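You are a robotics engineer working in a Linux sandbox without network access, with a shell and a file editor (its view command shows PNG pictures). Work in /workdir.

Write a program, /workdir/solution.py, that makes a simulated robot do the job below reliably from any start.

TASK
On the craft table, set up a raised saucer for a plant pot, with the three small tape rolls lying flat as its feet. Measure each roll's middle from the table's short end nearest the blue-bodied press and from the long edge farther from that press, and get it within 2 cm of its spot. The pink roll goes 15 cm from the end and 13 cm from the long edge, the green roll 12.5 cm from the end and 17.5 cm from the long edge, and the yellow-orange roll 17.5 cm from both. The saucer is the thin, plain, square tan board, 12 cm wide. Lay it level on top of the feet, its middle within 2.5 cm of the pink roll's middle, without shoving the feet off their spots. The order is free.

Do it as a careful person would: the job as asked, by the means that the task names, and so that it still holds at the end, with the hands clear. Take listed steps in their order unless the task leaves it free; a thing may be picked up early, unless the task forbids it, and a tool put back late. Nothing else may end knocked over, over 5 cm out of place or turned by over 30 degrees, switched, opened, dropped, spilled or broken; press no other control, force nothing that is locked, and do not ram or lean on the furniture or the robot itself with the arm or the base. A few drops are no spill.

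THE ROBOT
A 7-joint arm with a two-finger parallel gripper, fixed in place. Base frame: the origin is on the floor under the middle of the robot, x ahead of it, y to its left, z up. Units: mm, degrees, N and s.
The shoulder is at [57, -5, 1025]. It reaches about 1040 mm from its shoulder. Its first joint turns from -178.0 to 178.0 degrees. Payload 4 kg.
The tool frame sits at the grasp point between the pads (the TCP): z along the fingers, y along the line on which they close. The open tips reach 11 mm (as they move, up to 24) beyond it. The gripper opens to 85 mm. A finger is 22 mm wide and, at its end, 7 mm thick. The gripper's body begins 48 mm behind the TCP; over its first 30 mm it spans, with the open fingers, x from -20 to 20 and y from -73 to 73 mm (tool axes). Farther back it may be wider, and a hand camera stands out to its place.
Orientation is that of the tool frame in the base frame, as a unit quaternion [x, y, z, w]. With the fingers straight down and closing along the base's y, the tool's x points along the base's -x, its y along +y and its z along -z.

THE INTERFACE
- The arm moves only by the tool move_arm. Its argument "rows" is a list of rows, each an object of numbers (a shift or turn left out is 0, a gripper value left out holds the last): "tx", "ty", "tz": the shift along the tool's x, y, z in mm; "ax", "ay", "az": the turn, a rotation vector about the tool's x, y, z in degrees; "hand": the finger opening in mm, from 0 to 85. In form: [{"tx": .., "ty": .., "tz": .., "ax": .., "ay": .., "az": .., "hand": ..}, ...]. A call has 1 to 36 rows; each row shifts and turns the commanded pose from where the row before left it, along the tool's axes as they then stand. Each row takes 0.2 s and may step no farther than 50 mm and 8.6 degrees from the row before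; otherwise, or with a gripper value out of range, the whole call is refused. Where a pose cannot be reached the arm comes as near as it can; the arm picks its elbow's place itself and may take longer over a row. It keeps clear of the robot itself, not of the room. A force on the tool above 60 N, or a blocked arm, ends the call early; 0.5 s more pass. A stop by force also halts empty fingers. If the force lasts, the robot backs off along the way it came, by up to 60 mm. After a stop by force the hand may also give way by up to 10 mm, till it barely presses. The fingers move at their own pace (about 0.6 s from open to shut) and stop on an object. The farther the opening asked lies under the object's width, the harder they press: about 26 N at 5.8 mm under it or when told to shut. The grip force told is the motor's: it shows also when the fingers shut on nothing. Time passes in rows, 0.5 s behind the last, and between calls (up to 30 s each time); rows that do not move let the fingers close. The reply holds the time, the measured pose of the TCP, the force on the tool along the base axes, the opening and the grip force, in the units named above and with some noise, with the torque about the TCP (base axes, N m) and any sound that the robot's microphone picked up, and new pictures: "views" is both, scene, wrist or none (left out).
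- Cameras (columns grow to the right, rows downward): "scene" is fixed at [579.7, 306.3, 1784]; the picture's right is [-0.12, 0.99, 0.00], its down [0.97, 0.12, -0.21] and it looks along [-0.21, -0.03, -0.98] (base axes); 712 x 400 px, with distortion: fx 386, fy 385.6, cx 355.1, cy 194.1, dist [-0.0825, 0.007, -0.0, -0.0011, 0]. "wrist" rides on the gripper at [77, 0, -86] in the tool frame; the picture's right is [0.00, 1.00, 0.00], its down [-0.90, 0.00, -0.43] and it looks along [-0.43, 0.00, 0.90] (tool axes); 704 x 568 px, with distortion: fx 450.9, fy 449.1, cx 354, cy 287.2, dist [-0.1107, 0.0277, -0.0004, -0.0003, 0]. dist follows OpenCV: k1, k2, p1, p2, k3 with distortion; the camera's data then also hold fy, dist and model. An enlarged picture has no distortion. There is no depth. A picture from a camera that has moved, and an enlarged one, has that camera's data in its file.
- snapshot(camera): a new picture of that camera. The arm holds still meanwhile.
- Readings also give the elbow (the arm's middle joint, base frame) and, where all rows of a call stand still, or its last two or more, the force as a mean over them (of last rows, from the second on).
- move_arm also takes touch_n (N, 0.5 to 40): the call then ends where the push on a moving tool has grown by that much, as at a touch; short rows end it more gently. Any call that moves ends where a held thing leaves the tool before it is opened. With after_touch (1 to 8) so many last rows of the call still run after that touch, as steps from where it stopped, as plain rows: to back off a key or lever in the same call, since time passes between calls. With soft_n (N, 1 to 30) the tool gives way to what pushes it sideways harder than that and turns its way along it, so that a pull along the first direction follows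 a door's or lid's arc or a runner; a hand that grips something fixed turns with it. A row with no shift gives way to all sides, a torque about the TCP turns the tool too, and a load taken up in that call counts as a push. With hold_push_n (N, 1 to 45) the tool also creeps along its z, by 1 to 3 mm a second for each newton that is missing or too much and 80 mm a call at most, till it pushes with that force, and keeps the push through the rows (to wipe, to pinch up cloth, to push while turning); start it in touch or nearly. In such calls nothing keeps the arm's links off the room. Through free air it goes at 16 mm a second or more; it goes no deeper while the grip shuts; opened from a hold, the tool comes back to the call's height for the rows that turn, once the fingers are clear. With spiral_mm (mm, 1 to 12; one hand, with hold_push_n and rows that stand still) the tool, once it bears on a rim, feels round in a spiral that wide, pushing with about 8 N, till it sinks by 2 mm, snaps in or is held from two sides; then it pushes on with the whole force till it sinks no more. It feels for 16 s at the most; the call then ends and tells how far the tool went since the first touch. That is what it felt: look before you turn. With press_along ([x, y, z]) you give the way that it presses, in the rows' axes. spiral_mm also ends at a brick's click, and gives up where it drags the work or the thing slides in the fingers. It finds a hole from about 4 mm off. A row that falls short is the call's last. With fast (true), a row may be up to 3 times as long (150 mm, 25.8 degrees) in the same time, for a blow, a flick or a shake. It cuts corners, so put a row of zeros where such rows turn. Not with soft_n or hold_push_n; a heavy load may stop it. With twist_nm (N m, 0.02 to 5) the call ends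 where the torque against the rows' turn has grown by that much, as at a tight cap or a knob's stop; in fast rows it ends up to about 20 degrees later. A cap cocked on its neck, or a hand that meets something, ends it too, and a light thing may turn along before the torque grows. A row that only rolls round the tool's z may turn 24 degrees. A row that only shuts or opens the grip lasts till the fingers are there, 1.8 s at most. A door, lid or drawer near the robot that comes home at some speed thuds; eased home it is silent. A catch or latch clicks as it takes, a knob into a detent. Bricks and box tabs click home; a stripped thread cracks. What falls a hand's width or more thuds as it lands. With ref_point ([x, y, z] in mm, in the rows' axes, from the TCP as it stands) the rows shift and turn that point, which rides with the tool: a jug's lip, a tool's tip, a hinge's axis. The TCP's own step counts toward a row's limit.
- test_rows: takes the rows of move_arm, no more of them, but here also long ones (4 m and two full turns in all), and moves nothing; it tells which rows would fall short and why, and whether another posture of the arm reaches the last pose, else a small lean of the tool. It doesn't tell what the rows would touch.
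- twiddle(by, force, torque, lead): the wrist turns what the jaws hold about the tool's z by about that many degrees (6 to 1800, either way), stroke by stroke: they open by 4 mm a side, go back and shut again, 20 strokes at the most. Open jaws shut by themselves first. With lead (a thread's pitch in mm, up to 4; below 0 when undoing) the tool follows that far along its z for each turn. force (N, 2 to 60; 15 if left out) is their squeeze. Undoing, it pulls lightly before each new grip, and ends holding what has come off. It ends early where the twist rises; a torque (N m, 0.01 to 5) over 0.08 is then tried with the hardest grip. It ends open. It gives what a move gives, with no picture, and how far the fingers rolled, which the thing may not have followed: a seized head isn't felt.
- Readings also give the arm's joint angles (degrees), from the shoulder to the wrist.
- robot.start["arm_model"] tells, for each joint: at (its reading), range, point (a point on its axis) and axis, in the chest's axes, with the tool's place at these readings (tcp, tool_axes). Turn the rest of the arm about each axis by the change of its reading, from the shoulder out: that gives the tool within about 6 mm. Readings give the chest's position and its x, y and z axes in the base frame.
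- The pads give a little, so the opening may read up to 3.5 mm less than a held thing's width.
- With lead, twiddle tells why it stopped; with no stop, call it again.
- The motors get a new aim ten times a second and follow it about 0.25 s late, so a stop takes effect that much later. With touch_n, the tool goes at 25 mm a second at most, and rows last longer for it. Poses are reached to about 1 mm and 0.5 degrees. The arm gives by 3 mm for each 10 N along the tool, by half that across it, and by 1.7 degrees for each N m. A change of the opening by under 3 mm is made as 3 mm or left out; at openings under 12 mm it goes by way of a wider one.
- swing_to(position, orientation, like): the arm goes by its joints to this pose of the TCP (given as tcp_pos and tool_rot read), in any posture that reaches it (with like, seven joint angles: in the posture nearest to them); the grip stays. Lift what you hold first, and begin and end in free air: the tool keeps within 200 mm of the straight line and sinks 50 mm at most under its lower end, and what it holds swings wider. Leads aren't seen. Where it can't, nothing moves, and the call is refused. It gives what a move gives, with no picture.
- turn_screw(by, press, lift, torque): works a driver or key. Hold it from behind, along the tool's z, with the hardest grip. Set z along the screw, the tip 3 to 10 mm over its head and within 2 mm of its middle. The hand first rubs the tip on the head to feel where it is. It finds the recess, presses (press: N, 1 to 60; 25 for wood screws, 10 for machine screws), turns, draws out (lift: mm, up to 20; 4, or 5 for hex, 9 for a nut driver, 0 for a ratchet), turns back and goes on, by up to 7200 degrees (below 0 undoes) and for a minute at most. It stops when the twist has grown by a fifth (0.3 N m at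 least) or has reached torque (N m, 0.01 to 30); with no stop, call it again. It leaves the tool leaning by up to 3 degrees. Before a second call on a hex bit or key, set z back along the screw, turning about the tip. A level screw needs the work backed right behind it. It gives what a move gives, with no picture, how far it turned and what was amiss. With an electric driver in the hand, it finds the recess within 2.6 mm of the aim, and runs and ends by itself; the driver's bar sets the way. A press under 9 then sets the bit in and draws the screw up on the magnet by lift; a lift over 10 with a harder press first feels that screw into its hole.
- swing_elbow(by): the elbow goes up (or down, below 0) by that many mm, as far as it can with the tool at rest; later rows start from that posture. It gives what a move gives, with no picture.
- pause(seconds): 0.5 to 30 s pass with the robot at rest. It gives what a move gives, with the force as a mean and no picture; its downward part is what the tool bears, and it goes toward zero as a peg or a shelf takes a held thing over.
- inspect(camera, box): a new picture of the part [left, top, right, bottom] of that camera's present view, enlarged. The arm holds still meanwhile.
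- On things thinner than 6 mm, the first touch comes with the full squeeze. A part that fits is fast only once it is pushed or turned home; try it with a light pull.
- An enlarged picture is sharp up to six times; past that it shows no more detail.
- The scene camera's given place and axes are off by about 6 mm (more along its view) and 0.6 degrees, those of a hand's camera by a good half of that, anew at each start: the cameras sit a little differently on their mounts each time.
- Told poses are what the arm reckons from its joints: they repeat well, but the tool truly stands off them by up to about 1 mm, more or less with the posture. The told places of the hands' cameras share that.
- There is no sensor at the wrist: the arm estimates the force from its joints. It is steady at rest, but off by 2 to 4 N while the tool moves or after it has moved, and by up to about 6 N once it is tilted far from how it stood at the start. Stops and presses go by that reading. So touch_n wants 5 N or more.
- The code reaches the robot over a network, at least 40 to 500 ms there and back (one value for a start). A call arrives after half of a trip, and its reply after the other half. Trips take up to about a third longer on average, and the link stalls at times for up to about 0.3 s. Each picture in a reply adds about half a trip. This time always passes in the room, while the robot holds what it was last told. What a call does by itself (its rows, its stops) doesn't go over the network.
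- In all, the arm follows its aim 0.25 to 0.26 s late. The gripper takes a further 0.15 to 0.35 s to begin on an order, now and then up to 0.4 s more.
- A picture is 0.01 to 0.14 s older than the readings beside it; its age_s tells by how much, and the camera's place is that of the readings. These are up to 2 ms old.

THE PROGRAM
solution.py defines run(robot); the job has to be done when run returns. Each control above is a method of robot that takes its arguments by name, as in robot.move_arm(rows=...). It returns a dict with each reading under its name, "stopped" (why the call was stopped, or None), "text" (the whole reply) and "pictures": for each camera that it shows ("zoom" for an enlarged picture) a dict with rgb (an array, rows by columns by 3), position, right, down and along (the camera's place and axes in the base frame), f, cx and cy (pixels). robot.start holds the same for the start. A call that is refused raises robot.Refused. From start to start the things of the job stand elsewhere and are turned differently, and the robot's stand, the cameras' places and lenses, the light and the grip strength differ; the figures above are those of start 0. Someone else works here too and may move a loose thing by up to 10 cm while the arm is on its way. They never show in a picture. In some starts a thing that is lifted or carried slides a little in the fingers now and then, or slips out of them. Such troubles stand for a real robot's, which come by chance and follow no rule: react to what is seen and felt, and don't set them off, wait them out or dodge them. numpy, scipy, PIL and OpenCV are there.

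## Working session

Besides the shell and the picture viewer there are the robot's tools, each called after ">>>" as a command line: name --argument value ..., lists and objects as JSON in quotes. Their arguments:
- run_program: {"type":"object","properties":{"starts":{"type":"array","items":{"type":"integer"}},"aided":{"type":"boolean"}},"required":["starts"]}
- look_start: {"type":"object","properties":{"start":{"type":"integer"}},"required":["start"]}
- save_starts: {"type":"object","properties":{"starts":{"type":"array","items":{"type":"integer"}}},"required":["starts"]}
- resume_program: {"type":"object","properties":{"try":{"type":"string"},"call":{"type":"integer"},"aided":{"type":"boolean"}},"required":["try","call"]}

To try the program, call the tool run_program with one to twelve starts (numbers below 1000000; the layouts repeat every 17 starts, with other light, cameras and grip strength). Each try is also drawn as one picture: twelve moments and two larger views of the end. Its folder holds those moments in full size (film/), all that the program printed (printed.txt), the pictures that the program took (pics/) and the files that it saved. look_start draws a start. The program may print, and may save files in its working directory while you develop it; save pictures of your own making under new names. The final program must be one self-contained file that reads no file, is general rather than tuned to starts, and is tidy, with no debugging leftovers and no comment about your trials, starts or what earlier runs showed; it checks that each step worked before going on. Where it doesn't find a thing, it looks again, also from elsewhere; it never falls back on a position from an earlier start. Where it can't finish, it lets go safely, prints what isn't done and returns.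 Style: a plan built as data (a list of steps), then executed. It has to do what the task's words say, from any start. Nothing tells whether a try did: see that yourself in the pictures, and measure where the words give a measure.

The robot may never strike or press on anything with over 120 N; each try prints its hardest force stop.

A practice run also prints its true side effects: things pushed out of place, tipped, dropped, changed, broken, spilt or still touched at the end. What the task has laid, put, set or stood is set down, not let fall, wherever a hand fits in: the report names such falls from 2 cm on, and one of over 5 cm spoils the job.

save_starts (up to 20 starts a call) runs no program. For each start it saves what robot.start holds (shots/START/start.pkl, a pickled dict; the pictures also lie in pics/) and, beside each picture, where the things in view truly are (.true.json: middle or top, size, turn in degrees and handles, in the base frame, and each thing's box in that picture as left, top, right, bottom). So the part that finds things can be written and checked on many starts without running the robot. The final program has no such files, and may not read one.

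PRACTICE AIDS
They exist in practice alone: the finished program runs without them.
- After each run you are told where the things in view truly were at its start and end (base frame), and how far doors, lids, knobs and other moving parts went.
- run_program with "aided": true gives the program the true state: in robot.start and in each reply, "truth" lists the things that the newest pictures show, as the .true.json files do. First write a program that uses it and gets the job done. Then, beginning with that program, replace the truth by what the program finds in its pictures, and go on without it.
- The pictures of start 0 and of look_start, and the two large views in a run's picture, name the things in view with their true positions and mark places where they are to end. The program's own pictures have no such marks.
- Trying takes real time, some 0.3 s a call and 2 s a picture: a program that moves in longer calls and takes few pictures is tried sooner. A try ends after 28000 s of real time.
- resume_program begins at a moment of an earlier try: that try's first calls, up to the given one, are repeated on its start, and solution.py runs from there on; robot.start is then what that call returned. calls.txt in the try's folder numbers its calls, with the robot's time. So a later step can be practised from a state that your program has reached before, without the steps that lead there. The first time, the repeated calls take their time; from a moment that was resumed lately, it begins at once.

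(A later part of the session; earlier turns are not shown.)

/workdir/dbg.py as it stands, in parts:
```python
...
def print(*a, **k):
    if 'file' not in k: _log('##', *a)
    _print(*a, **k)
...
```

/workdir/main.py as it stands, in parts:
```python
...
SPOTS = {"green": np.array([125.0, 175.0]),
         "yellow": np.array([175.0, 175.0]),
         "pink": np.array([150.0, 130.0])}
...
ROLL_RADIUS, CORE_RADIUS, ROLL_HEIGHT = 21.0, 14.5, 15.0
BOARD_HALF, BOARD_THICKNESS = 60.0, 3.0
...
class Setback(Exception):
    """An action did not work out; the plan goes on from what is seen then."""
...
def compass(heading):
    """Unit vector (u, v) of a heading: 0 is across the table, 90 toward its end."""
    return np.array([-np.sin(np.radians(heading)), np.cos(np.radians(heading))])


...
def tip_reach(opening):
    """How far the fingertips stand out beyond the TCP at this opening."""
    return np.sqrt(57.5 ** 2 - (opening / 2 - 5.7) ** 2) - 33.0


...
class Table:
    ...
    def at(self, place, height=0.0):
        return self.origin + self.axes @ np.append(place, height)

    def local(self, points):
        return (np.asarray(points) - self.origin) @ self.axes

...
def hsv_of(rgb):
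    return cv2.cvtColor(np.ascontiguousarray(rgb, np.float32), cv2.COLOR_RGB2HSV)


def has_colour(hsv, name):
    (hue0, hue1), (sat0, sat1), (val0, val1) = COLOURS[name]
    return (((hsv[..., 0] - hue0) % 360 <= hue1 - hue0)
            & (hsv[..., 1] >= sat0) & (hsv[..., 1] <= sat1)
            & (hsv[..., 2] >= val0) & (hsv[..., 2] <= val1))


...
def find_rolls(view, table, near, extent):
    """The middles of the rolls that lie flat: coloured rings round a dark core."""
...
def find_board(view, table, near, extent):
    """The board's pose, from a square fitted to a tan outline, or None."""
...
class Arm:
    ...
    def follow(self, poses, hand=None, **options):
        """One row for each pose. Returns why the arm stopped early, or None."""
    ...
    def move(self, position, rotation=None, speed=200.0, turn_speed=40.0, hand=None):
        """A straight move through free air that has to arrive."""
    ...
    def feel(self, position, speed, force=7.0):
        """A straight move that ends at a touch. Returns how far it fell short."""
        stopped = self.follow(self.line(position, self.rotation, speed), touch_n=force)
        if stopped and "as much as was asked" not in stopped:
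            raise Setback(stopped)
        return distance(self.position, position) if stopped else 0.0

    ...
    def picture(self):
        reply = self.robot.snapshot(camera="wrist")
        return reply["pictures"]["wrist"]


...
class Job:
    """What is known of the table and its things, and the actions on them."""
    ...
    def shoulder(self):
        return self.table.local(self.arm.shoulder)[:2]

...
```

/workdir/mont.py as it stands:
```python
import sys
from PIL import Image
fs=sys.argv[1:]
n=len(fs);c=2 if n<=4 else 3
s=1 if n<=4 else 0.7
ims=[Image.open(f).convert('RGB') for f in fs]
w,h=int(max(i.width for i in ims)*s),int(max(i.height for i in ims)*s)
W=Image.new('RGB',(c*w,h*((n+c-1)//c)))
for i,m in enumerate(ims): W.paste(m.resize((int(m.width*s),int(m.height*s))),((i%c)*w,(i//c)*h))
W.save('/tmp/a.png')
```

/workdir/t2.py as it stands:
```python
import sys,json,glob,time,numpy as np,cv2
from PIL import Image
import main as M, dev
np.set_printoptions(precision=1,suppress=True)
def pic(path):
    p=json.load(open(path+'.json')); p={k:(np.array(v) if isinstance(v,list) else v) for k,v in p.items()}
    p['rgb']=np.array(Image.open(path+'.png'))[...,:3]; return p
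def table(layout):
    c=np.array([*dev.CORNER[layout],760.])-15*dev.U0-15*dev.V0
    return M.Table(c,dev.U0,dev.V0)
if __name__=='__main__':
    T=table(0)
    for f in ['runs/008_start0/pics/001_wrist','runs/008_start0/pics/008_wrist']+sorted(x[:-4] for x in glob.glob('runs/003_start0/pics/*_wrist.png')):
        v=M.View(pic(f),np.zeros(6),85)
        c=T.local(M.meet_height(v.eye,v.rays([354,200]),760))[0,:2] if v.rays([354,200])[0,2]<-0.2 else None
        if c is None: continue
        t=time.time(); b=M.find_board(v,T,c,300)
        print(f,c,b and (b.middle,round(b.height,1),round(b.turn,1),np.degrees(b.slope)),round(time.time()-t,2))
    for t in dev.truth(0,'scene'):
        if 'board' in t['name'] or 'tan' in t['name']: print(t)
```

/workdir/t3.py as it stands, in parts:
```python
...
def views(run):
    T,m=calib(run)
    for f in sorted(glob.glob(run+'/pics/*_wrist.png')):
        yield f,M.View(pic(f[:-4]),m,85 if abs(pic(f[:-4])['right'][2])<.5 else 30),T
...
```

```bash
cd /workdir && cat > ed.py <<'E'
class Ed:
    def __init__(s,f='main.py'): s.f=f; s.s=open(f).read()
    def rep(s,a,b,n=1):
        assert s.s.count(a)==n,(s.s.count(a),a); s.s=s.s.replace(a,b)
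    def block(s,start,end,new):
        i=s.s.index(start); j=s.s.index(end,i); s.s=s.s[:i]+new+s.s[j:]
    def save(s):
        compile(s.s,s.f,'exec'); open(s.f,'w').write(s.s)
E
python3 - <<'E'
from ed import Ed
e=Ed()
e.rep('''    """Whether the board's colour fills its known outline, as far as the view shows."""''','''    """Whether no bare table shows inside the board's known outline."""''')
e.rep('''has_colour(hsv_of(image), "board")[clear & (out < BOARD_HALF - 6)].mean() > 0.95''','''np.mean(hsv_of(image)[clear & (out < BOARD_HALF - 6), 1] < 0.2) < 0.04''')
e.rep('''        self.rolls = {}
        self.board = None
        self.board_last_seen = None
''','''        self.rolls = {}         # as seen from close by and not touched since
        self.board = None
        self.hints = {}         # where to look first for each thing
''')
e.rep('''        self.rolls.update(rolls)
        if board:
            self.board, self.board_last_seen = board, board.middle
        return view, {**rolls, **({"board": board.middle} if board else {})}

    def locate(self, name, guess):
        """Find a thing, from farther and from elsewhere if need be, and look at it closely."""
''','''        self.rolls.update(rolls)
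        self.board = board or self.board
        return view, self.note(rolls, board)

    def note(self, rolls, board):
        seen = {**rolls, "board": board.middle} if board else rolls
        self.hints.update(seen)
        return seen

    def locate(self, name):
        """Find a thing anew, from farther and elsewhere if need be, and look at it closely."""
        self.rolls.pop(name, None)
        guess = self.hints.get(name)
''')
e.rep('self.locate("board", self.board_last_seen)','self.locate("board")')
e.rep('''            self.rolls.update(find_rolls(view, self.table, near, 400))
            board = find_board(view, self.table, near, 400)
            self.board_last_seen = board.middle if board else self.board_last_seen
''','''            self.note(find_rolls(view, self.table, near, 400), find_board(view, self.table, near, 400))
''')
e.rep('''        self.arm.move(self.table.at(place, tip_reach(0) + 12), speed=100)
        if not self.arm.feel(self.table.at(place, tip_reach(0) - 12), speed=6, force=6):
''','''        self.arm.move(self.table.at(place, tip_reach(0) + 20), speed=100)
        if not 5 < self.arm.feel(self.table.at(place, tip_reach(0) - 10), speed=7, force=6) < 15:
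''')
e.rep('''        """Points round the board and all rolls but one."""
        circle = np.array([compass(a) for a in range(0, 360, 10)])
        points = [middle + ROLL_RADIUS * circle for name, middle in self.rolls.items() if name != but]
''','''        """Points round the board and all rolls but one."""
        circle = np.array([compass(a) for a in range(0, 360, 10)])
        points = [self.hints[name] + ROLL_RADIUS * circle for name in SPOTS
                  if name != but and name in self.hints]
''')
e.rep('''        view = self.locate(name, self.rolls.pop(name, None))
''','''        view = self.locate(name)
''')
e.rep('''            self.locate(name, self.rolls.pop(name))
''','''            self.locate(name)
''')
e.rep("arm, table, start = self.arm, self.table, self.rolls[name]","arm, table, start = self.arm, self.table, self.rolls.pop(name)")
e.rep('''            self.rolls[name] = start if seen is None else seen
''','')
e.rep("self.rolls[name] = table.local(arm.position)[:2] + behind","self.hints[name] = table.local(arm.position)[:2] + behind")
e.rep('self.board_last_seen = board.middle + place - grip','self.hints["board"] = board.middle + place - grip')
e.rep('self.board_last_seen = table.local(arm.position + 70','self.hints["board"] = table.local(arm.position + 70')
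e.rep("leans=(0, 12, 22, 30)","leans=(0, 12, 22, 30, 38)")
assert 'board_last_seen' not in e.s
e.save()
E
cat > inj.py <<'E'

# ---- development fault injection: open the fingers once during the board's carry
_carry = Job.carry
_done = []
def _inj(self, trail, taken_at, least, speed):
    if least < 5 and not _done:
        _done.append(1)
        k = int(round(self.shoulder[0] / 50) * 7 + round(-self.shoulder[1] / 50) + abs(self.mount[0]) * 1000) % len(_DIST)
        d = _DIST[k]
        _carry(self, trail[:-1], taken_at, least, speed)
        p, r = trail[-1]
        self.arm.move(p + self.table.axes[:, 0] * 150, r, speed=100); self.arm.picture()
        self.arm.move(p + self.table.axes[:, 0] * d, r, speed=100)
        self.arm.follow([(self.arm.position, r)], 9)
        self.arm.follow([(self.arm.position - 26 * r[:, 2], r), (self.arm.position - 26 * r[:, 2], r)])
        self.arm.follow([(self.arm.position, r)], 0)
        print('INJECTED drop at', d)
        raise Setback('injected')
    _carry(self, trail, taken_at, least, speed)
Job.carry = _inj
_DIST = [0, 15, 30, 45, 60, 80]
E
cat main.py dbg.py inj.py > solution.py
```

```text
(no output)
```

>>> run_program --starts '[15,111,133,104,105,106,107,108]'

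```text
start 15: the program ran to its end; ended at 211 s after 136 calls; force stops 0; side effects: none; picture: runs/012_start15/film.png
truly, at the start (base frame, mm): roll of washi tape middle [428.0, 275.0, 767.0], turned -134.0 degrees; craft table top [1011.0, 198.0, 760.0], turned -45.0 degrees; roll of washi tape middle [537.0, 415.0, 767.0], turned 137.0 degrees; roll of washi tape middle [491.0, 200.0, 767.0], turned 38.0 degrees; spine board middle [674.0, 21.0, 761.0], turned 13.0 degrees
truly, at the end (base frame, mm): craft table top [1011.0, 198.0, 760.0], turned -45.0 degrees; roll of washi tape middle [306.0, 552.0, 767.0], turned 138.0 degrees; roll of washi tape middle [341.0, 517.0, 767.0], turned 78.0 degrees; spine board middle [297.0, 507.0, 776.0], turned 97.0 degrees; pocket journal middle [544.0, 601.0, 767.0], turned -48.0 degrees; pocket journal middle [459.0, 700.0, 767.0], turned -41.0 degrees; pocket journal middle [643.0, 516.0, 767.0], turned -43.0 degrees
measure the table
find the board
set the green foot
set the yellow foot
set the pink foot
  setback: the pink roll is no longer under the hand
set the pink foot
  setback: stopped in row 8: the held thing left the tool; the commanded pose is now the measured one
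set the pink foot
  setback: stopped in row 3: the held thing left the tool; the commanded pose is now the measured one
set the pink foot
slide the board over the edge
lay the board on the feet
INJECTED drop at 0
  setback: injected
find the board
The saucer lies level on its three feet.
corner [ 94.3 518.1 761.2] feet {'green': [125.0, 178.0], 'yellow': [175.0, 177.0], 'pink': [149.0, 131.0]} board (array([151.6, 138.5]), np.float64(17.9), array([0.1, 0.2]))

start 111: the program ran to its end; ended at 339 s after 202 calls; force stops 0; side effects: none; picture: runs/012_start111/film.png
truly, at the start (base frame, mm): roll of washi tape middle [786.0, 205.0, 767.0], turned 46.0 degrees; craft table top [1046.0, 234.0, 760.0], turned -45.0 degrees; roll of washi tape middle [531.0, 299.0, 767.0], turned 135.0 degrees; roll of washi tape middle [643.0, 408.0, 767.0], turned -134.0 degrees; spine board middle [635.0, 143.0, 761.0], turned -111.0 degrees
truly, at the end (base frame, mm): roll of washi tape middle [470.0, 441.0, 767.0], turned 33.0 degrees; craft table top [1046.0, 234.0, 760.0], turned -45.0 degrees; roll of washi tape middle [341.0, 587.0, 767.0], turned 135.0 degrees; roll of washi tape middle [379.0, 553.0, 767.0], turned -65.0 degrees; spine board middle [537.0, 375.0, 769.0], turned -84.0 degrees; pocket journal middle [580.0, 637.0, 767.0], turned -48.0 degrees; pocket journal middle [495.0, 736.0, 767.0], turned -41.0 degrees; pocket journal middle [679.0, 552.0, 767.0], turned -43.0 degrees
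truly, parts that move: wax melter tap lever turns from 0 (shut) to 22 (open) degrees: -0 at the start, -0 to -0 on the way, -0 at the end
measure the table
find the board
set the green foot
set the yellow foot
set the pink foot
slide the board over the edge
lay the board on the feet
INJECTED drop at 45
  setback: injected
find the board
clear the spots
clear the spots
clear the spots
clear the spots
clear the spots
clear the spots
clear the spots
clear the spots
Not done: clear the spots; set the pink foot; slide the board over the edge; lay the board on the feet
corner [127.9 551.2 760.9] feet {'green': [125.0, 176.0], 'yellow': [177.0, 179.0], 'pink': [321.0, 165.0]} board (array([414.6, 164.6]), np.float64(10.3), array([-5.7,  2.6]))

start 133: the program ran to its end; ended at 321 s after 201 calls; force stops 0; side effects: none; picture: runs/012_start133/film.png
truly, at the start (base frame, mm): roll of washi tape middle [416.0, 340.0, 767.0], turned 44.0 degrees; craft table top [976.0, 304.0, 760.0], turned -45.0 degrees; roll of washi tape middle [561.0, 281.0, 767.0], turned -44.0 degrees; roll of washi tape middle [514.0, 562.0, 767.0], turned -45.0 degrees; spine board middle [807.0, 121.0, 761.0], turned -127.0 degrees
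truly, at the end (base frame, mm): roll of washi tape middle [425.0, 510.0, 767.0], turned 37.0 degrees; craft table top [976.0, 304.0, 760.0], turned -45.0 degrees; roll of washi tape middle [271.0, 655.0, 767.0], turned -42.0 degrees; roll of washi tape middle [311.0, 623.0, 767.0], turned 17.0 degrees; spine board middle [468.0, 448.0, 770.0], turned -86.0 degrees; pocket journal middle [509.0, 707.0, 767.0], turned -48.0 degrees; pocket journal middle [424.0, 806.0, 767.0], turned -41.0 degrees; pocket journal middle [608.0, 622.0, 767.0], turned -43.0 degrees
measure the table
find the board
set the green foot
set the yellow foot
set the pink foot
slide the board over the edge
lay the board on the feet
INJECTED drop at 30
  setback: injected
find the board
clear the spots
clear the spots
clear the spots
clear the spots
clear the spots
clear the spots
clear the spots
clear the spots
Not done: clear the spots; set the yellow foot; slide the board over the edge; lay the board on the feet
corner [ 57.3 622.6 759.5] feet {'green': [128.0, 175.0], 'yellow': [179.0, 181.0], 'pink': [151.0, 131.0]} board (array([413.9, 167.4]), np.float64(10.9), array([-6.5,  5.7]))

start 104: the program ran to its end; ended at 337 s after 212 calls; force stops 0; side effects: none; picture: runs/012_start104/film.png
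truly, at the start (base frame, mm): roll of washi tape middle [414.0, 504.0, 767.0], turned 128.0 degrees; roll of washi tape middle [537.0, 482.0, 767.0], turned -44.0 degrees; roll of washi tape middle [469.0, 289.0, 767.0], turned -45.0 degrees; spine board middle [748.0, 173.0, 761.0], turned 33.0 degrees
truly, at the end (base frame, mm): roll of washi tape middle [423.0, 503.0, 767.0], turned 128.0 degrees; roll of washi tape middle [270.0, 658.0, 767.0], turned -46.0 degrees; roll of washi tape middle [312.0, 623.0, 767.0], turned 7.0 degrees; spine board middle [463.0, 445.0, 770.0], turned 101.0 degrees; pocket journal middle [509.0, 707.0, 767.0], turned -48.0 degrees; pocket journal middle [424.0, 806.0, 767.0], turned -41.0 degrees; pocket journal middle [608.0, 622.0, 767.0], turned -43.0 degrees
truly, parts that move: foil press die slides from 0 (shut) to 34 (open) mm: -0 at the start, -0 to -0 on the way, -0 at the end; foil press ram slides from 0 (shut) to 70 (open) mm: -0 at the start, -0 to -0 on the way, -0 at the end
measure the table
find the board
set the green foot
  setback: the green roll is no longer under the hand
set the green foot
set the yellow foot
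set the pink foot
slide the board over the edge
lay the board on the feet
INJECTED drop at 45
  setback: injected
find the board
clear the spots
clear the spots
clear the spots
clear the spots
clear the spots
clear the spots
clear the spots
clear the spots
Not done: clear the spots; set the yellow foot; slide the board over the edge; lay the board on the feet
corner [ 58.4 622.3 760.1] feet {'green': [125.0, 176.0], 'yellow': [179.0, 181.0], 'pink': [151.0, 131.0]} board (array([412.1, 161.3]), np.float64(10.2), array([-7.2,  5.1]))

start 105: the program ran to its end; ended at 294 s after 166 calls; force stops 0; side effects: none; picture: runs/012_start105/film.png
truly, at the start (base frame, mm): roll of washi tape middle [530.0, 248.0, 767.0], turned -45.0 degrees; roll of washi tape middle [645.0, 227.0, 767.0], turned 36.0 degrees; roll of washi tape middle [444.0, 406.0, 767.0], turned 49.0 degrees; spine board middle [689.0, 34.0, 761.0], turned 167.0 degrees; pulp coaster middle [686.0, 403.0, 761.0], turned -45.0 degrees; pocket journal middle [608.0, 552.0, 767.0], turned -43.0 degrees
truly, at the end (base frame, mm): roll of washi tape middle [270.0, 588.0, 767.0], turned 36.0 degrees; roll of washi tape middle [305.0, 551.0, 767.0], turned 97.0 degrees; spine board middle [259.0, 542.0, 776.0], turned -83.0 degrees; pocket journal middle [509.0, 637.0, 767.0], turned -48.0 degrees; pocket journal middle [424.0, 736.0, 767.0], turned -41.0 degrees; pocket journal middle [608.0, 552.0, 767.0], turned -43.0 degrees
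measure the table
find the board
set the green foot
set the yellow foot
set the pink foot
slide the board over the edge
lay the board on the feet
INJECTED drop at 80
  setback: injected
find the board
clear the spots
set the pink foot
slide the board over the edge
lay the board on the feet
The saucer lies level on its three feet.
corner [ 57.2 552.6 759.7] feet {'green': [125.0, 177.0], 'yellow': [176.0, 175.0], 'pink': [149.0, 131.0]} board (array([150.1, 136.1]), np.float64(18.3), array([-0.2,  0. ]))

start 106: the program ran to its end; ended at 336 s after 160 calls; force stops 0; side effects: none; picture: runs/012_start106/film.png
truly, at the start (base frame, mm): roll of washi tape middle [423.0, 328.0, 767.0], turned 43.0 degrees; craft table top [976.0, 163.0, 760.0], turned -45.0 degrees; roll of washi tape middle [536.0, 299.0, 767.0], turned 40.0 degrees; roll of washi tape middle [417.0, 446.0, 767.0], turned -135.0 degrees; spine board middle [705.0, 128.0, 761.0], turned 48.0 degrees
truly, at the end (base frame, mm): roll of washi tape middle [270.0, 518.0, 767.0], turned 41.0 degrees; roll of washi tape middle [305.0, 481.0, 767.0], turned -95.0 degrees; spine board middle [259.0, 473.0, 776.0], turned -173.0 degrees; pocket journal middle [424.0, 665.0, 767.0], turned -41.0 degrees; pocket journal middle [509.0, 566.0, 767.0], turned -48.0 degrees; pocket journal middle [608.0, 481.0, 767.0], turned -43.0 degrees
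measure the table
find the board
set the green foot
set the yellow foot
set the pink foot
  setback: stopped in row 1: the held thing left the tool; the commanded pose is now the measured one
set the pink foot
slide the board over the edge
lay the board on the feet
  setback: stopped in row 1: the held thing left the tool; the commanded pose is now the measured one
find the board
clear the spots
slide the board over the edge
lay the board on the feet
The saucer lies level on its three feet.
corner [ 56.8 479.5 759.7] feet {'green': [125.0, 176.0], 'yellow': [175.0, 176.0], 'pink': [151.0, 131.0]} board (array([149. , 137.2]), np.float64(17.3), array([-0.4,  0.1]))

start 107: the program ran to its end; ended at 310 s after 165 calls; force stops 0; side effects: none; picture: runs/012_start107/film.png
truly, at the start (base frame, mm): roll of washi tape middle [684.0, 228.0, 767.0], turned 137.0 degrees; craft table top [940.0, 269.0, 760.0], turned -45.0 degrees; roll of washi tape middle [416.0, 325.0, 767.0], turned -46.0 degrees; roll of washi tape middle [312.0, 484.0, 767.0], turned -138.0 degrees; spine board middle [719.0, 32.0, 761.0], turned 20.0 degrees
truly, at the end (base frame, mm): craft table top [940.0, 269.0, 760.0], turned -45.0 degrees; roll of washi tape middle [270.0, 587.0, 767.0], turned -81.0 degrees; spine board middle [221.0, 579.0, 776.0], turned -174.0 degrees; pocket journal middle [473.0, 672.0, 767.0], turned -48.0 degrees; pocket journal middle [389.0, 771.0, 767.0], turned -41.0 degrees; pocket journal middle [573.0, 587.0, 767.0], turned -43.0 degrees
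truly, parts that move: wax melter tap lever turns from 0 (shut) to 22 (open) degrees: -0 at the start, -0 to -0 on the way, -0 at the end
measure the table
find the board
set the green foot
set the yellow foot
set the pink foot
slide the board over the edge
lay the board on the feet
INJECTED drop at 30
  setback: injected
find the board
clear the spots
set the pink foot
slide the board over the edge
lay the board on the feet
The saucer lies level on its three feet.
corner [ 22.  586.5 760. ] feet {'green': [129.0, 173.0], 'yellow': [176.0, 176.0], 'pink': [150.0, 131.0]} board (array([147., 136.]), np.float64(18.1), array([0.2, 0.2]))

start 108: the program ran to its end; ended at 253 s after 166 calls; force stops 0; side effects: none; picture: runs/012_start108/film.png
truly, at the start (base frame, mm): roll of washi tape middle [493.0, 149.0, 767.0], turned 136.0 degrees; craft table top [940.0, 198.0, 760.0], turned -45.0 degrees; roll of washi tape middle [377.0, 192.0, 767.0], turned -134.0 degrees; roll of washi tape middle [395.0, 444.0, 767.0], turned -51.0 degrees; spine board middle [616.0, 134.0, 761.0], turned -49.0 degrees; pulp coaster middle [650.0, 368.0, 761.0], turned -45.0 degrees
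truly, at the end (base frame, mm): roll of washi tape middle [368.0, 416.0, 767.0], turned 139.0 degrees; craft table top [940.0, 198.0, 760.0], turned -45.0 degrees; roll of washi tape middle [235.0, 545.0, 767.0], turned -131.0 degrees; roll of washi tape middle [282.0, 521.0, 767.0], turned -7.0 degrees; spine board middle [411.0, 342.0, 761.0], turned 11.0 degrees; pocket journal middle [389.0, 700.0, 767.0], turned -41.0 degrees; pocket journal middle [474.0, 601.0, 767.0], turned -48.0 degrees; pocket journal middle [573.0, 516.0, 767.0], turned -43.0 degrees; smeared coaster middle [558.0, 750.0, 761.0], turned -39.0 degrees
measure the table
find the board
set the green foot
set the yellow foot
set the pink foot
slide the board over the edge
lay the board on the feet
INJECTED drop at 0
  setback: injected
find the board
clear the spots
set the green foot
  setback: a finger met something beside the roll
set the green foot
  setback: a finger met something beside the roll
set the green foot
  setback: a finger met something beside the roll
set the green foot
  setback: a finger met something beside the roll
set the green foot
  setback: a finger met something beside the roll
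set the green foot
  setback: a finger met something beside the roll
set the green foot
  setback: a finger met something beside the roll
Not done: set the green foot; set the yellow foot; set the pink foot; slide the board over the edge; lay the board on the feet
corner [ 23.5 516.2 760.2] feet {'yellow': [179.0, 187.0], 'pink': [316.0, 174.0]} board (array([397.7, 151.8]), np.float64(1.5), array([0., 0.]))
```

```bash
cd /workdir && L(){ sed 's/np.float64//g' | cut -c1-200; }; echo S106; grep -A42 -m1 "## lay" runs/012_start106/log.txt | L; echo S111;  grep -A42 "INJECTED" runs/012_start111/log.txt | L; echo S108;  grep -A42 "INJECTED" runs/012_start108/log.txt | L; head -12 runs/012_start111/log.txt | L
```

```text
S106
## lay the board on the feet
  mv t 180.3 [162.4 124.7 203.4] w 85.1 F [0.7 0.3 1.5] [60, 25, -9, 90, 5, 58, -4] n=14 err=3.2  
  look [150. 160.] 300.0 {'green': [125.0, 176.0], 'yellow': [175.0, 175.0], 'pink': [151.0, 131.0]} 
  mv t 184.9 [684.7   8.9 203.3] w 85.1 F [0.1 0.5 1.6] [11, 26, 17, 90, -9, 61, 9] n=14 err=1.9  
  look [702.   30.3] 300.0 {'board': [701.9, 30.4]} ((1.6), (-0.2), array([ 0.8, -0.1]))
  swing t 192.1 [701.8 -76.7 121.8] w 85.1 F [-4.3  1.3  0.1] [-52, 54, -1, 122, -82, 75, -94]  
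  mv t 194.4 [701.7 -76.6 121.9] w 29.7 F [-4.4  1.3  0. ] [-52, 54, -1, 122, -82, 75, -94] n=2 err=0.2  
  mv t 197.4 [700.8 -77.7   1.4] w 29.7 F [-5.9  0.2  1.5] [-57, 84, -4, 107, -80, 84, -80] n=5 err=1.2  
  mv t 199.4 [702.3 -31.3   1.9] w 29.7 F [-4.8  0.1  1.6] [-52, 84, -8, 107, -85, 81, -80] n=5 err=0.9  
  mv t 201.2 [702.2 -31.2   2. ] w 2.9 F [-5.9  1.   1.5] [-52, 84, -8, 107, -85, 81, -80] n=2 err=0.1  
  mv t 202.4 [701.4 -32.5   9.6] w 2.9 F [-5.3  2.6  1.2] [-52, 83, -8, 108, -85, 81, -80] n=1 err=0.6  
  mv t 204.0 [701.6  -7.8  58.1] w 2.9 F [-5.9  1.1  1.7] [-46, 64, -7, 119, -94, 69, -86] n=3 err=0.5  
  mv t 206.5 [646.1  89.4  57.9] w 2.9 F [-6.2  1.5  1.2] [-29, 68, -7, 90, -67, 76, -114] n=8 err=1.2  
  mv t 210.9 [344.8  98.7  59.2] w 0.0 F [-5.1  0.5  1. ] [-13, 66, -19, 121, -80, 57, -86] n=16 err=2.1  
  mv t 212.5 [335.3  99.2  58.9] w 0.0 F [-5.7  1.7 -0.1] [-12, 67, -19, 122, -82, 56, -85] n=5 err=79.8  stopped in row 1: the held thing left the tool; the commanded pose is 
  mv t 214.5 [335.4  99.2  58.8] w 20.0 F [-4.8  1.1  0.2] [-12, 67, -19, 122, -82, 56, -85] n=2 err=0.2  
##   setback: stopped in row 1: the held thing left the tool; the commanded pose is now the measured one
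  mv t 216.7 [363.3  77.7  58.6] w 20.0 F [-5.4  3.1  0.4] [-16, 66, -16, 122, -76, 59, -87] n=6 err=0.3  
  mv t 218.6 [363.   77.3 160.6] w 20.0 F [-4.9  1.4 -2.5] [-17, 49, -18, 126, -74, 63, -100] n=5 err=0.8  
## find the board
  swing t 224.8 [284.9 126.5 205.5] w 20.0 F [-0.8 -0.9  1.2] [50, 25, -2, 90, 1, 64, -1]  
  mv t 226.8 [285.  126.6 206. ] w 85.1 F [-0.2 -0.1  0.7] [50, 25, -2, 90, 1, 65, -1] n=1 err=0.4  
  look [281.9 140.8] 300.0 {'green': [123.9, 175.8], 'yellow': [174.9, 174.8], 'pink': [150.9, 130.8], 'board': [277.5, 147.5]} ((1.2), (-40.4), array([-0. ,  0.2]))
## clear the spots
  mv t 229.0 [280.4 130.4 205.7] w 85.1 F [-0.7 -0.5  1.2] [50, 25, -3, 90, 1, 64, 0] n=1 err=0.4  
  look [277.5 147.5] 300.0 {'green': [124.5, 175.5], 'yellow': [174.5, 175.5], 'pink': [150.5, 130.5], 'board': [277.5, 147.5]} ((1.1), (-40.3), array([-0.1,  0.2]))
  mv t 232.1 [312.  118.3  91.4] w 60.5 F [-1.7  1.3  0.6] [41, 34, -11, 100, 8, 47, 38] n=6 err=0.7  
  mv t 233.9 [311.9 118.6  42.8] w 60.5 F [-1.2 -2.7  3.5] [42, 38, -9, 103, 10, 39, 36] n=3 err=0.8  
  mv t 237.3 [311.5 118.6  23.7] w 50.8 F [-0.9  0.7  5.9] [42, 41, -9, 104, 10, 37, 36] n=13 err=11.6 ['touch_n'] stopped in row 12: the force on the tool changed by as much as was ask
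  mv t 242.1 [449.9 136.4  21.6] w 60.5 F [-2.8  1.1  7.9] [25, 44, -11, 97, 12, 40, 51] n=16 err=2.1 ['hold_push_n'] 
  mv t 243.5 [450.2 135.8  33.7] w 60.1 F [-0.9  0.1  2.2] [24, 42, -12, 97, 12, 42, 51] n=2 err=3.0  
  mv t 245.3 [449.9 135.3 110.2] w 60.1 F [ 1.2 -0.9 -1.3] [23, 35, -14, 93, 10, 52, 53] n=4 err=0.6  
  mv t 247.9 [412.8 140.8 204.2] w 85.1 F [-0.5 -1.9  1.9] [36, 25, -1, 90, 1, 61, 0] n=8 err=0.9  
  look [415.7 165.1] 300.0 {'board': [416.5, 167.1]} ((1.0), (-40.3), array([-0.1,  0.2]))
  mv t 251.2 [162. 128. 203.] w 85.1 F [-0.1  2.3  2.4] [58, 26, -12, 90, 7, 58, -6] n=7 err=1.5  
  look [150. 160.] 300.0 {'green': [125.0, 176.0], 'yellow': [176.0, 175.0], 'pink': [151.0, 131.0]} 
## slide the board over the edge
  mv t 255.4 [414.7 141.6 204.1] w 85.1 F [-0.8  0.5  1.1] [36, 25, -1, 90, 0, 61, 1] n=7 err=1.2  
  look [416.5 167.1] 300.0 {'board': [416.6, 167.1]} ((1.0), (-40.4), array([-0. ,  0.2]))
  mv t 258.3 [429.7 183.4  92.1] w 60.1 F [-0.7 -0.9  1.7] [39, 40, 7, 85, -6, 55, -26] n=5 err=1.2  
  mv t 260.0 [431.  183.3  42.1] w 60.1 F [1.4 1.3 0.7] [39, 45, 6, 88, -6, 48, -26] n=3 err=0.6  
  mv t 263.0 [431.  184.1  21.9] w 60.1 F [-0.2  0.   3.2] [39, 47, 6, 88, -6, 46, -25] n=13 err=9.8 ['touch_n'] stopped in row 11: the force on the tool changed by as much as was ask
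  mv t 271.5 [701.7  51.1  21.6] w 60.5 F [-1.6  4.   7.1] [-3, 47, -8, 88, 8, 46, 37] n=34 err=2.1 ['hold_push_n'] 
S111
## INJECTED drop at 45
  mv t 177.1 [260.1  85.   65.4] w 20.0 F [ 0.9 -1.4  0.8] [6, 65, -19, 118, -100, 58, -86] n=2 err=0.0  
##   setback: injected
  mv t 178.9 [288.2  63.3  65.7] w 20.0 F [-0.1  0.   1.1] [2, 64, -17, 119, -95, 60, -86] n=6 err=0.7  
  mv t 180.3 [288.2  62.8 159.7] w 20.0 F [-0.3 -2.5 -0.4] [1, 50, -20, 122, -92, 59, -99] n=4 err=0.6  
## find the board
  swing t 186.0 [220.2  76.2 198.6] w 20.0 F [-1.   0.3 -0.7] [51, 27, -10, 90, 6, 52, -5]  
  mv t 187.5 [220.8  76.6 199.2] w 84.8 F [-1.4  1.1 -0.3] [51, 27, -10, 90, 6, 52, -4] n=1 err=0.6  
  look [207.  126.8] 300.0 {'green': [125.0, 175.8], 'board': [206.6, 128.8]} ((13.2), (-39.7), array([-7.7,  4.1]))
## clear the spots
  mv t 188.7 [220.1  77.2 199.3] w 84.8 F [-0.8 -0.2  0.6] [51, 26, -10, 90, 6, 52, -4] n=1 err=0.6  
  look [206.6 128.8] 300.0 {'green': [125.6, 175.8], 'board': [206.9, 128.8]} ((13.0), (-39.7), array([-7.7,  4.1]))
  mv t 191.5 [241.  100.6  92.4] w 60.1 F [-0.6 -0.7 -1. ] [46, 44, -16, 81, 12, 57, 28] n=5 err=0.8  
  mv t 192.7 [241.6  99.1  51.2] w 60.1 F [-1.2  0.   1.8] [47, 47, -15, 83, 14, 52, 27] n=3 err=1.3  
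  mv t 196.3 [241.8  99.4  26.3] w 60.1 F [-1.2 -0.3  2.4] [47, 49, -14, 84, 14, 49, 27] n=17 err=14.2 ['touch_n'] stopped in row 15: the force on the tool changed by as much as was ask
  mv t 201.7 [447.7 138.6  24.8] w 60.3 F [-3.6  2.   8.9] [26, 54, -16, 74, 16, 55, 48] n=24 err=3.8 ['hold_push_n'] 
  mv t 202.7 [449.  137.2  34.6] w 60.1 F [-1.1  0.8 -2.4] [26, 53, -16, 74, 16, 56, 48] n=2 err=5.5  
  mv t 204.9 [449.5 136.9 108.7] w 60.1 F [-1.4  0.8 -0.3] [26, 47, -17, 70, 15, 65, 49] n=4 err=1.4  
  mv t 207.2 [409.7 103.1 196.2] w 84.8 F [-0.4  0.7 -1. ] [33, 27, -6, 91, 4, 48, -2] n=8 err=0.4  
  look [415.4 164.8] 300.0 {'pink': [320.4, 162.8], 'board': [411.2, 167.1]} ((10.7), (-39.3), array([-5.3, -0.5]))
  mv t 210.2 [173.4  92.3 194.7] w 84.8 F [-0.8  0.3 -0.2] [53, 28, -14, 91, 9, 46, -7] n=6 err=1.8  
  look [150. 160.] 300.0 {'green': [126.0, 176.0], 'yellow': [177.0, 179.0], 'pink': [322.0, 163.0]} 
## clear the spots
  mv t 212.4 [405.  105.1 195.9] w 84.8 F [-0.9  1.  -0.3] [33, 27, -7, 90, 4, 48, -2] n=6 err=0.7  
  look [411.2 167.1] 300.0 {'pink': [321.2, 163.1], 'board': [411.7, 167.4]} ((10.7), (-39.3), array([-5.5, -0.7]))
  mv t 215.6 [446.4 139.   91.5] w 60.1 F [-0.8 -0.5 -0.7] [26, 49, -18, 70, 16, 63, 48] n=7 err=0.6  
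  mv t 216.6 [445.9 138.3  51.6] w 60.1 F [-0.6  1.2  0.4] [26, 52, -18, 73, 16, 58, 47] n=2 err=0.9  
  mv t 220.2 [447.1 140.   25.3] w 60.1 F [-1.6  0.6  2.4] [26, 54, -17, 73, 17, 55, 47] n=17 err=13.3 ['touch_n'] stopped in row 15: the force on the tool changed by as much as was ask
  mv t 221.0 [449.8 136.2  25.3] w 60.1 F [-0.6  2.7  2.9] [26, 54, -17, 74, 17, 55, 47] n=1 err=0.3 ['hold_push_n'] 
  mv t 222.0 [450.2 135.6  37.9] w 60.1 F [-1.2  1.5 -0.9] [25, 52, -17, 74, 17, 56, 47] n=2 err=2.5  
  mv t 223.4 [450.3 135.1 110.8] w 60.1 F [-0.8 -0.3 -1.6] [25, 47, -19, 70, 15, 65, 48] n=4 err=1.0  
  mv t 225.7 [409.2 103.  195.1] w 84.8 F [-1.2 -0.8 -0.9] [32, 27, -8, 91, 4, 48, -3] n=8 err=1.2  
  look [415.2 164.5] 300.0 {'pink': [321.2, 162.5], 'board': [414.3, 163.7]} ((10.5), (-39.4), array([-5.8,  2.5]))
  mv t 228.1 [172.4  92.7 192.6] w 84.8 F [-0.3 -0.1  0.1] [53, 28, -15, 91, 10, 46, -7] n=6 err=1.0  
  look [150. 160.] 300.0 {'green': [125.0, 176.0], 'yellow': [177.0, 179.0], 'pink': [322.0, 163.0]} 
## clear the spots
  mv t 230.3 [409.7 101.5 195.8] w 84.8 F [-1.2  0.9 -0.4] [32, 27, -8, 91, 4, 49, -3] n=6 err=1.7  
  look [414.3 163.7] 300.0 {'pink': [321.3, 163.7], 'board': [414.6, 163.9]} ((10.4), (-39.4), array([-5.9,  2.6]))
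  mv t 233.0 [449.4 135.9  93. ] w 60.1 F [-0.7  1.8  1.3] [25, 49, -19, 71, 17, 63, 48] n=8 err=1.1  
  mv t 234.2 [449.8 134.7  52.3] w 60.1 F [-1.6  0.8  0.8] [25, 51, -19, 74, 17, 58, 47] n=3 err=0.8  
  mv t 237.7 [449.3 134.7  25.3] w 60.1 F [-1.1  0.9  2.7] [25, 54, -18, 75, 18, 55, 46] n=17 err=13.2 ['touch_n'] stopped in row 14: the force on the tool changed by as much as was ask
  mv t 238.5 [449.5 136.7  25. ] w 60.1 F [-2.   0.2  3.6] [25, 54, -18, 74, 18, 55, 47] n=1 err=0.9 ['hold_push_n'] 
  mv t 239.5 [450.8 136.2  38. ] w 60.1 F [-1.2  0.2 -1.7] [25, 53, -18, 74, 18, 56, 47] n=2 err=2.4  
S108
## INJECTED drop at 0
  mv t 168.3 [215.4  86.3  65.3] w 20.0 F [0.9 1.2 0.4] [8, 74, -28, 139, -123, 61, -50] n=2 err=0.9  
##   setback: injected
  mv t 170.1 [243.1  64.5  65.2] w 20.0 F [-0.4  1.6  2.7] [3, 74, -24, 141, -116, 61, -50] n=6 err=0.3  
  mv t 171.7 [243.1  64.5 160.3] w 20.0 F [-0.2  1.4  0. ] [-9, 62, -46, 145, -126, 44, -55] n=4 err=0.3  
## find the board
  swing t 178.8 [174.6 102.  203.6] w 20.0 F [-0.4  1.1 -1.3] [70, 25, -2, 90, 1, 60, -1]  
  mv t 180.1 [173.8 101.7 203.7] w 85.2 F [-0.2  1.2 -0.8] [70, 25, -2, 90, 1, 60, 0] n=1 err=0.4  
  look [161.8 128.1] 300.0 {'green': [129.8, 171.1], 'board': [184.3, 107.5]} ((13.8), (-34.8), array([-9.3,  6.2]))
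## clear the spots
  mv t 181.2 [190.9  91.4 205.6] w 85.2 F [-0.3  1.3 -0.6] [69, 25, -1, 89, 1, 64, -1] n=1 err=0.7  
  look [184.3 107.5] 300.0 {'green': [130.3, 171.5], 'board': [184.6, 107.3]} ((13.7), (-34.7), array([-9.2,  6.1]))
  mv t 182.9 [221.3  81.8  92. ] w 60.5 F [-1.3  0.8  1.1] [60, 33, -9, 101, 7, 46, 28] n=4 err=0.3  
  mv t 183.8 [221.6  81.3  51.6] w 60.5 F [0.9 1.9 0.6] [61, 37, -8, 103, 8, 40, 27] n=2 err=0.6  
  mv t 187.1 [222.4  81.6  26.4] w 60.5 F [0.3 0.5 2.2] [62, 40, -8, 104, 9, 37, 26] n=17 err=14.3 ['touch_n'] stopped in row 13: the force on the tool changed by as much as was ask
  mv t 193.6 [451.2 135.1  22. ] w 60.0 F [-1.   1.9  3.5] [30, 43, -11, 99, 12, 39, 53] n=27 err=4.7 ['hold_push_n'] 
  mv t 194.6 [451.2 135.2  36.4] w 60.0 F [ 0.4  0.8 -1.2] [30, 41, -12, 99, 12, 41, 53] n=2 err=0.6  
  mv t 196.0 [450.6 134.9 109.5] w 60.0 F [ 0.   1.1 -1. ] [29, 34, -14, 95, 10, 52, 54] n=4 err=0.8  
  mv t 198.2 [411.8 141.3 204.4] w 84.8 F [ 0.2  0.  -1.6] [42, 25, -1, 90, 0, 62, 0] n=8 err=0.6  
  look [413.  161.6] 300.0 {'pink': [314.0, 174.6], 'board': [397.7, 151.8]} ((1.5), (-34.4), array([0., 0.]))
  mv t 200.4 [167.4 121.2 201.9] w 84.8 F [ 1.2 -0.1 -0.3] [63, 26, -11, 90, 7, 56, -6] n=7 err=0.9  
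  look [150. 160.] 300.0 {'green': [129.0, 171.0], 'yellow': [179.0, 185.0], 'pink': [316.0, 174.0]} 
## set the green foot
  mv t 201.5 [152.2 126.7 199. ] w 84.8 F [ 0.   0.4 -0.9] [65, 26, -10, 90, 6, 53, -4] n=1 err=1.1  
  look [129. 171.] 300.0 {'green': [130.0, 171.0], 'yellow': [180.0, 185.0], 'pink': [316.0, 174.0]} 
  mv t 203.3 [129.3 171.5  81.2] w 60.0 F [0.  0.6 0.4] [71, 47, -2, 75, 2, 59, -28] n=4 err=0.9  
  mv t 204.2 [130.4 171.1  46.7] w 60.0 F [0.3 0.1 0.1] [71, 49, -2, 77, 2, 54, -29] n=2 err=0.9  
  mv t 206.1 [129.2 170.2  34.1] w 60.0 F [-1.   0.8  1.9] [71, 50, -2, 77, 2, 53, -29] n=5 err=9.2 ['touch_n'] stopped in row 5: the force on the tool changed by as much as was aske
##   setback: a finger met something beside the roll
  mv t 207.4 [130.2 169.9 110.7] w 60.0 F [ 0.6  0.7 -0.6] [71, 44, -3, 74, 2, 62, -29] n=4 err=1.3  
## set the green foot
  mv t 208.8 [152.5 126.9 198.9] w 84.8 F [ 0.8  0.5 -1.1] [64, 26, -11, 90, 6, 53, -5] n=4 err=0.9  
  look [130. 171.] 300.0 {'green': [130.0, 171.0], 'yellow': [180.0, 185.0], 'pink': [316.0, 174.0]} 
  mv t 210.6 [129.4 171.1  81.1] w 60.0 F [0.3 0.4 0.6] [70, 46, -3, 75, 2, 58, -29] n=4 err=0.6  
  mv t 211.6 [130.5 170.7  45.4] w 60.0 F [-0.8  0.3  0.9] [70, 49, -3, 76, 3, 54, -29] n=2 err=0.7  
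  mv t 213.4 [129.9 170.4  34.1] w 60.0 F [-0.1  0.1  1.5] [71, 50, -3, 77, 3, 53, -29] n=5 err=9.2 ['touch_n'] stopped in row 5: the force on the tool changed by as much as was aske
##   setback: a finger met something beside the roll
  mv t 214.8 [130.8 170.4 110. ] w 60.0 F [-0.1  0.2 -1.6] [70, 44, -3, 73, 3, 62, -29] n=4 err=0.9  
## set the green foot
  mv t 216.2 [152.4 126.6 199.7] w 84.8 F [ 1.4  1.8 -1.4] [64, 26, -12, 90, 7, 53, -6] n=4 err=0.4  
  look [130. 171.] 300.0 {'green': [130.0, 172.0], 'yellow': [180.0, 185.0], 'pink': [316.0, 174.0]} 
  mv t 217.8 [128.7 173.5  80.6] w 60.0 F [-0.4  0.4 -0.3] [70, 47, -4, 74, 3, 59, -29] n=4 err=2.0  
  mv t 218.8 [130.4 171.   46.1] w 60.0 F [-1.   0.8  0.4] [70, 49, -4, 77, 3, 54, -29] n=2 err=1.1  
## measure the table
  swing t 8.9 [ 441.1  -37.8 1150.1] w 85.3 F [-0.4 -0.2 -2.2] [-9, -8, -2, 100, -2, 63, 2]  
  mv t 12.9 [ 48.1 161.5 377.3] w 85.3 F [-0.1 -2.2  0.8] [25, 10, -21, 108, 28, 7, -26] n=12 err=1.1  
  mv t 16.6 [345.9   3.2 377.5] w 85.3 F [-0.6 -0.9 -0.2] [-34, 25, -56, 76, 9, 67, 28] n=9 err=2.5  
  mv t 20.9 [-150.2    4.5  379.3] w 85.3 F [-0.4  1.3  0.7] [28, 16, -63, 87, 34, 70, -51] n=13 err=3.1  
  corner [119.9 549.7 749.9] 44.93 [0. 0. 0.] [-0.05, -0.01, 0.16]
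  swing t 26.5 [ 89.9  19.9 170.3] w 85.3 F [-0.2  0.3  1. ] [39, 37, -45, 93, 18, 50, 39]  
  mv t 27.5 [ 90.1  20.5 105.3] w 85.3 F [-0.1  1.   1.7] [42, 42, -41, 97, 22, 41, 37] n=2 err=0.4  
  mv t 30.1 [111.9   2.8 106.5] w 85.3 F [ 0.6  1.3 -0.5] [68, 30, -9, 109, 16, 28, -24] n=8 err=1.1  
  mv t 32.8 [150.1  29.8 120.8] w 85.3 F [-2.   1.3  0. ] [58, 41, -4, 82, -11, 66, -51] n=9 err=1.2  
  mv t 35.0 [ 31.5 109.7 120.5] w 85.3 F [-0.2 -1.1  0.8] [71, 49, 5, 65, -21, 64, -94] n=6 err=1.7  
  corner [127.8 551.3 760.3] 44.93 [-0.4 -4.7  4.5] [0.02, 0.01, 0.16]
```

```bash
cd /workdir && python3 - <<'E'
import glob,os,re
from t3 import *
def after(run,k):
    # pictures taken after the first in-hand picture
    fs=[(f,v,T) for f,v,T in views(run)]
    idx=[i for i,(f,v,T) in enumerate(fs) if abs(v.axes[2,0])>.5]
    return [fs[idx[1]+j][0] for j in k]
fs=after('runs/012_start111',[0,1,3])+after('runs/012_start108',[1,3,6])+after('runs/012_start133',[0,1,3])
print(fs); os.system('python3 mont.py '+' '.join(fs))
E
```

```text
['runs/012_start111/pics/119_wrist.png', 'runs/012_start111/pics/131_wrist.png', 'runs/012_start111/pics/143_wrist.png', 'runs/012_start108/pics/128_wrist.png', 'runs/012_start108/pics/139_wrist.png', 'runs/012_start108/pics/147_wrist.png', 'runs/012_start133/pics/117_wrist.png', 'runs/012_start133/pics/129_wrist.png', 'runs/012_start133/pics/141_wrist.png']
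```

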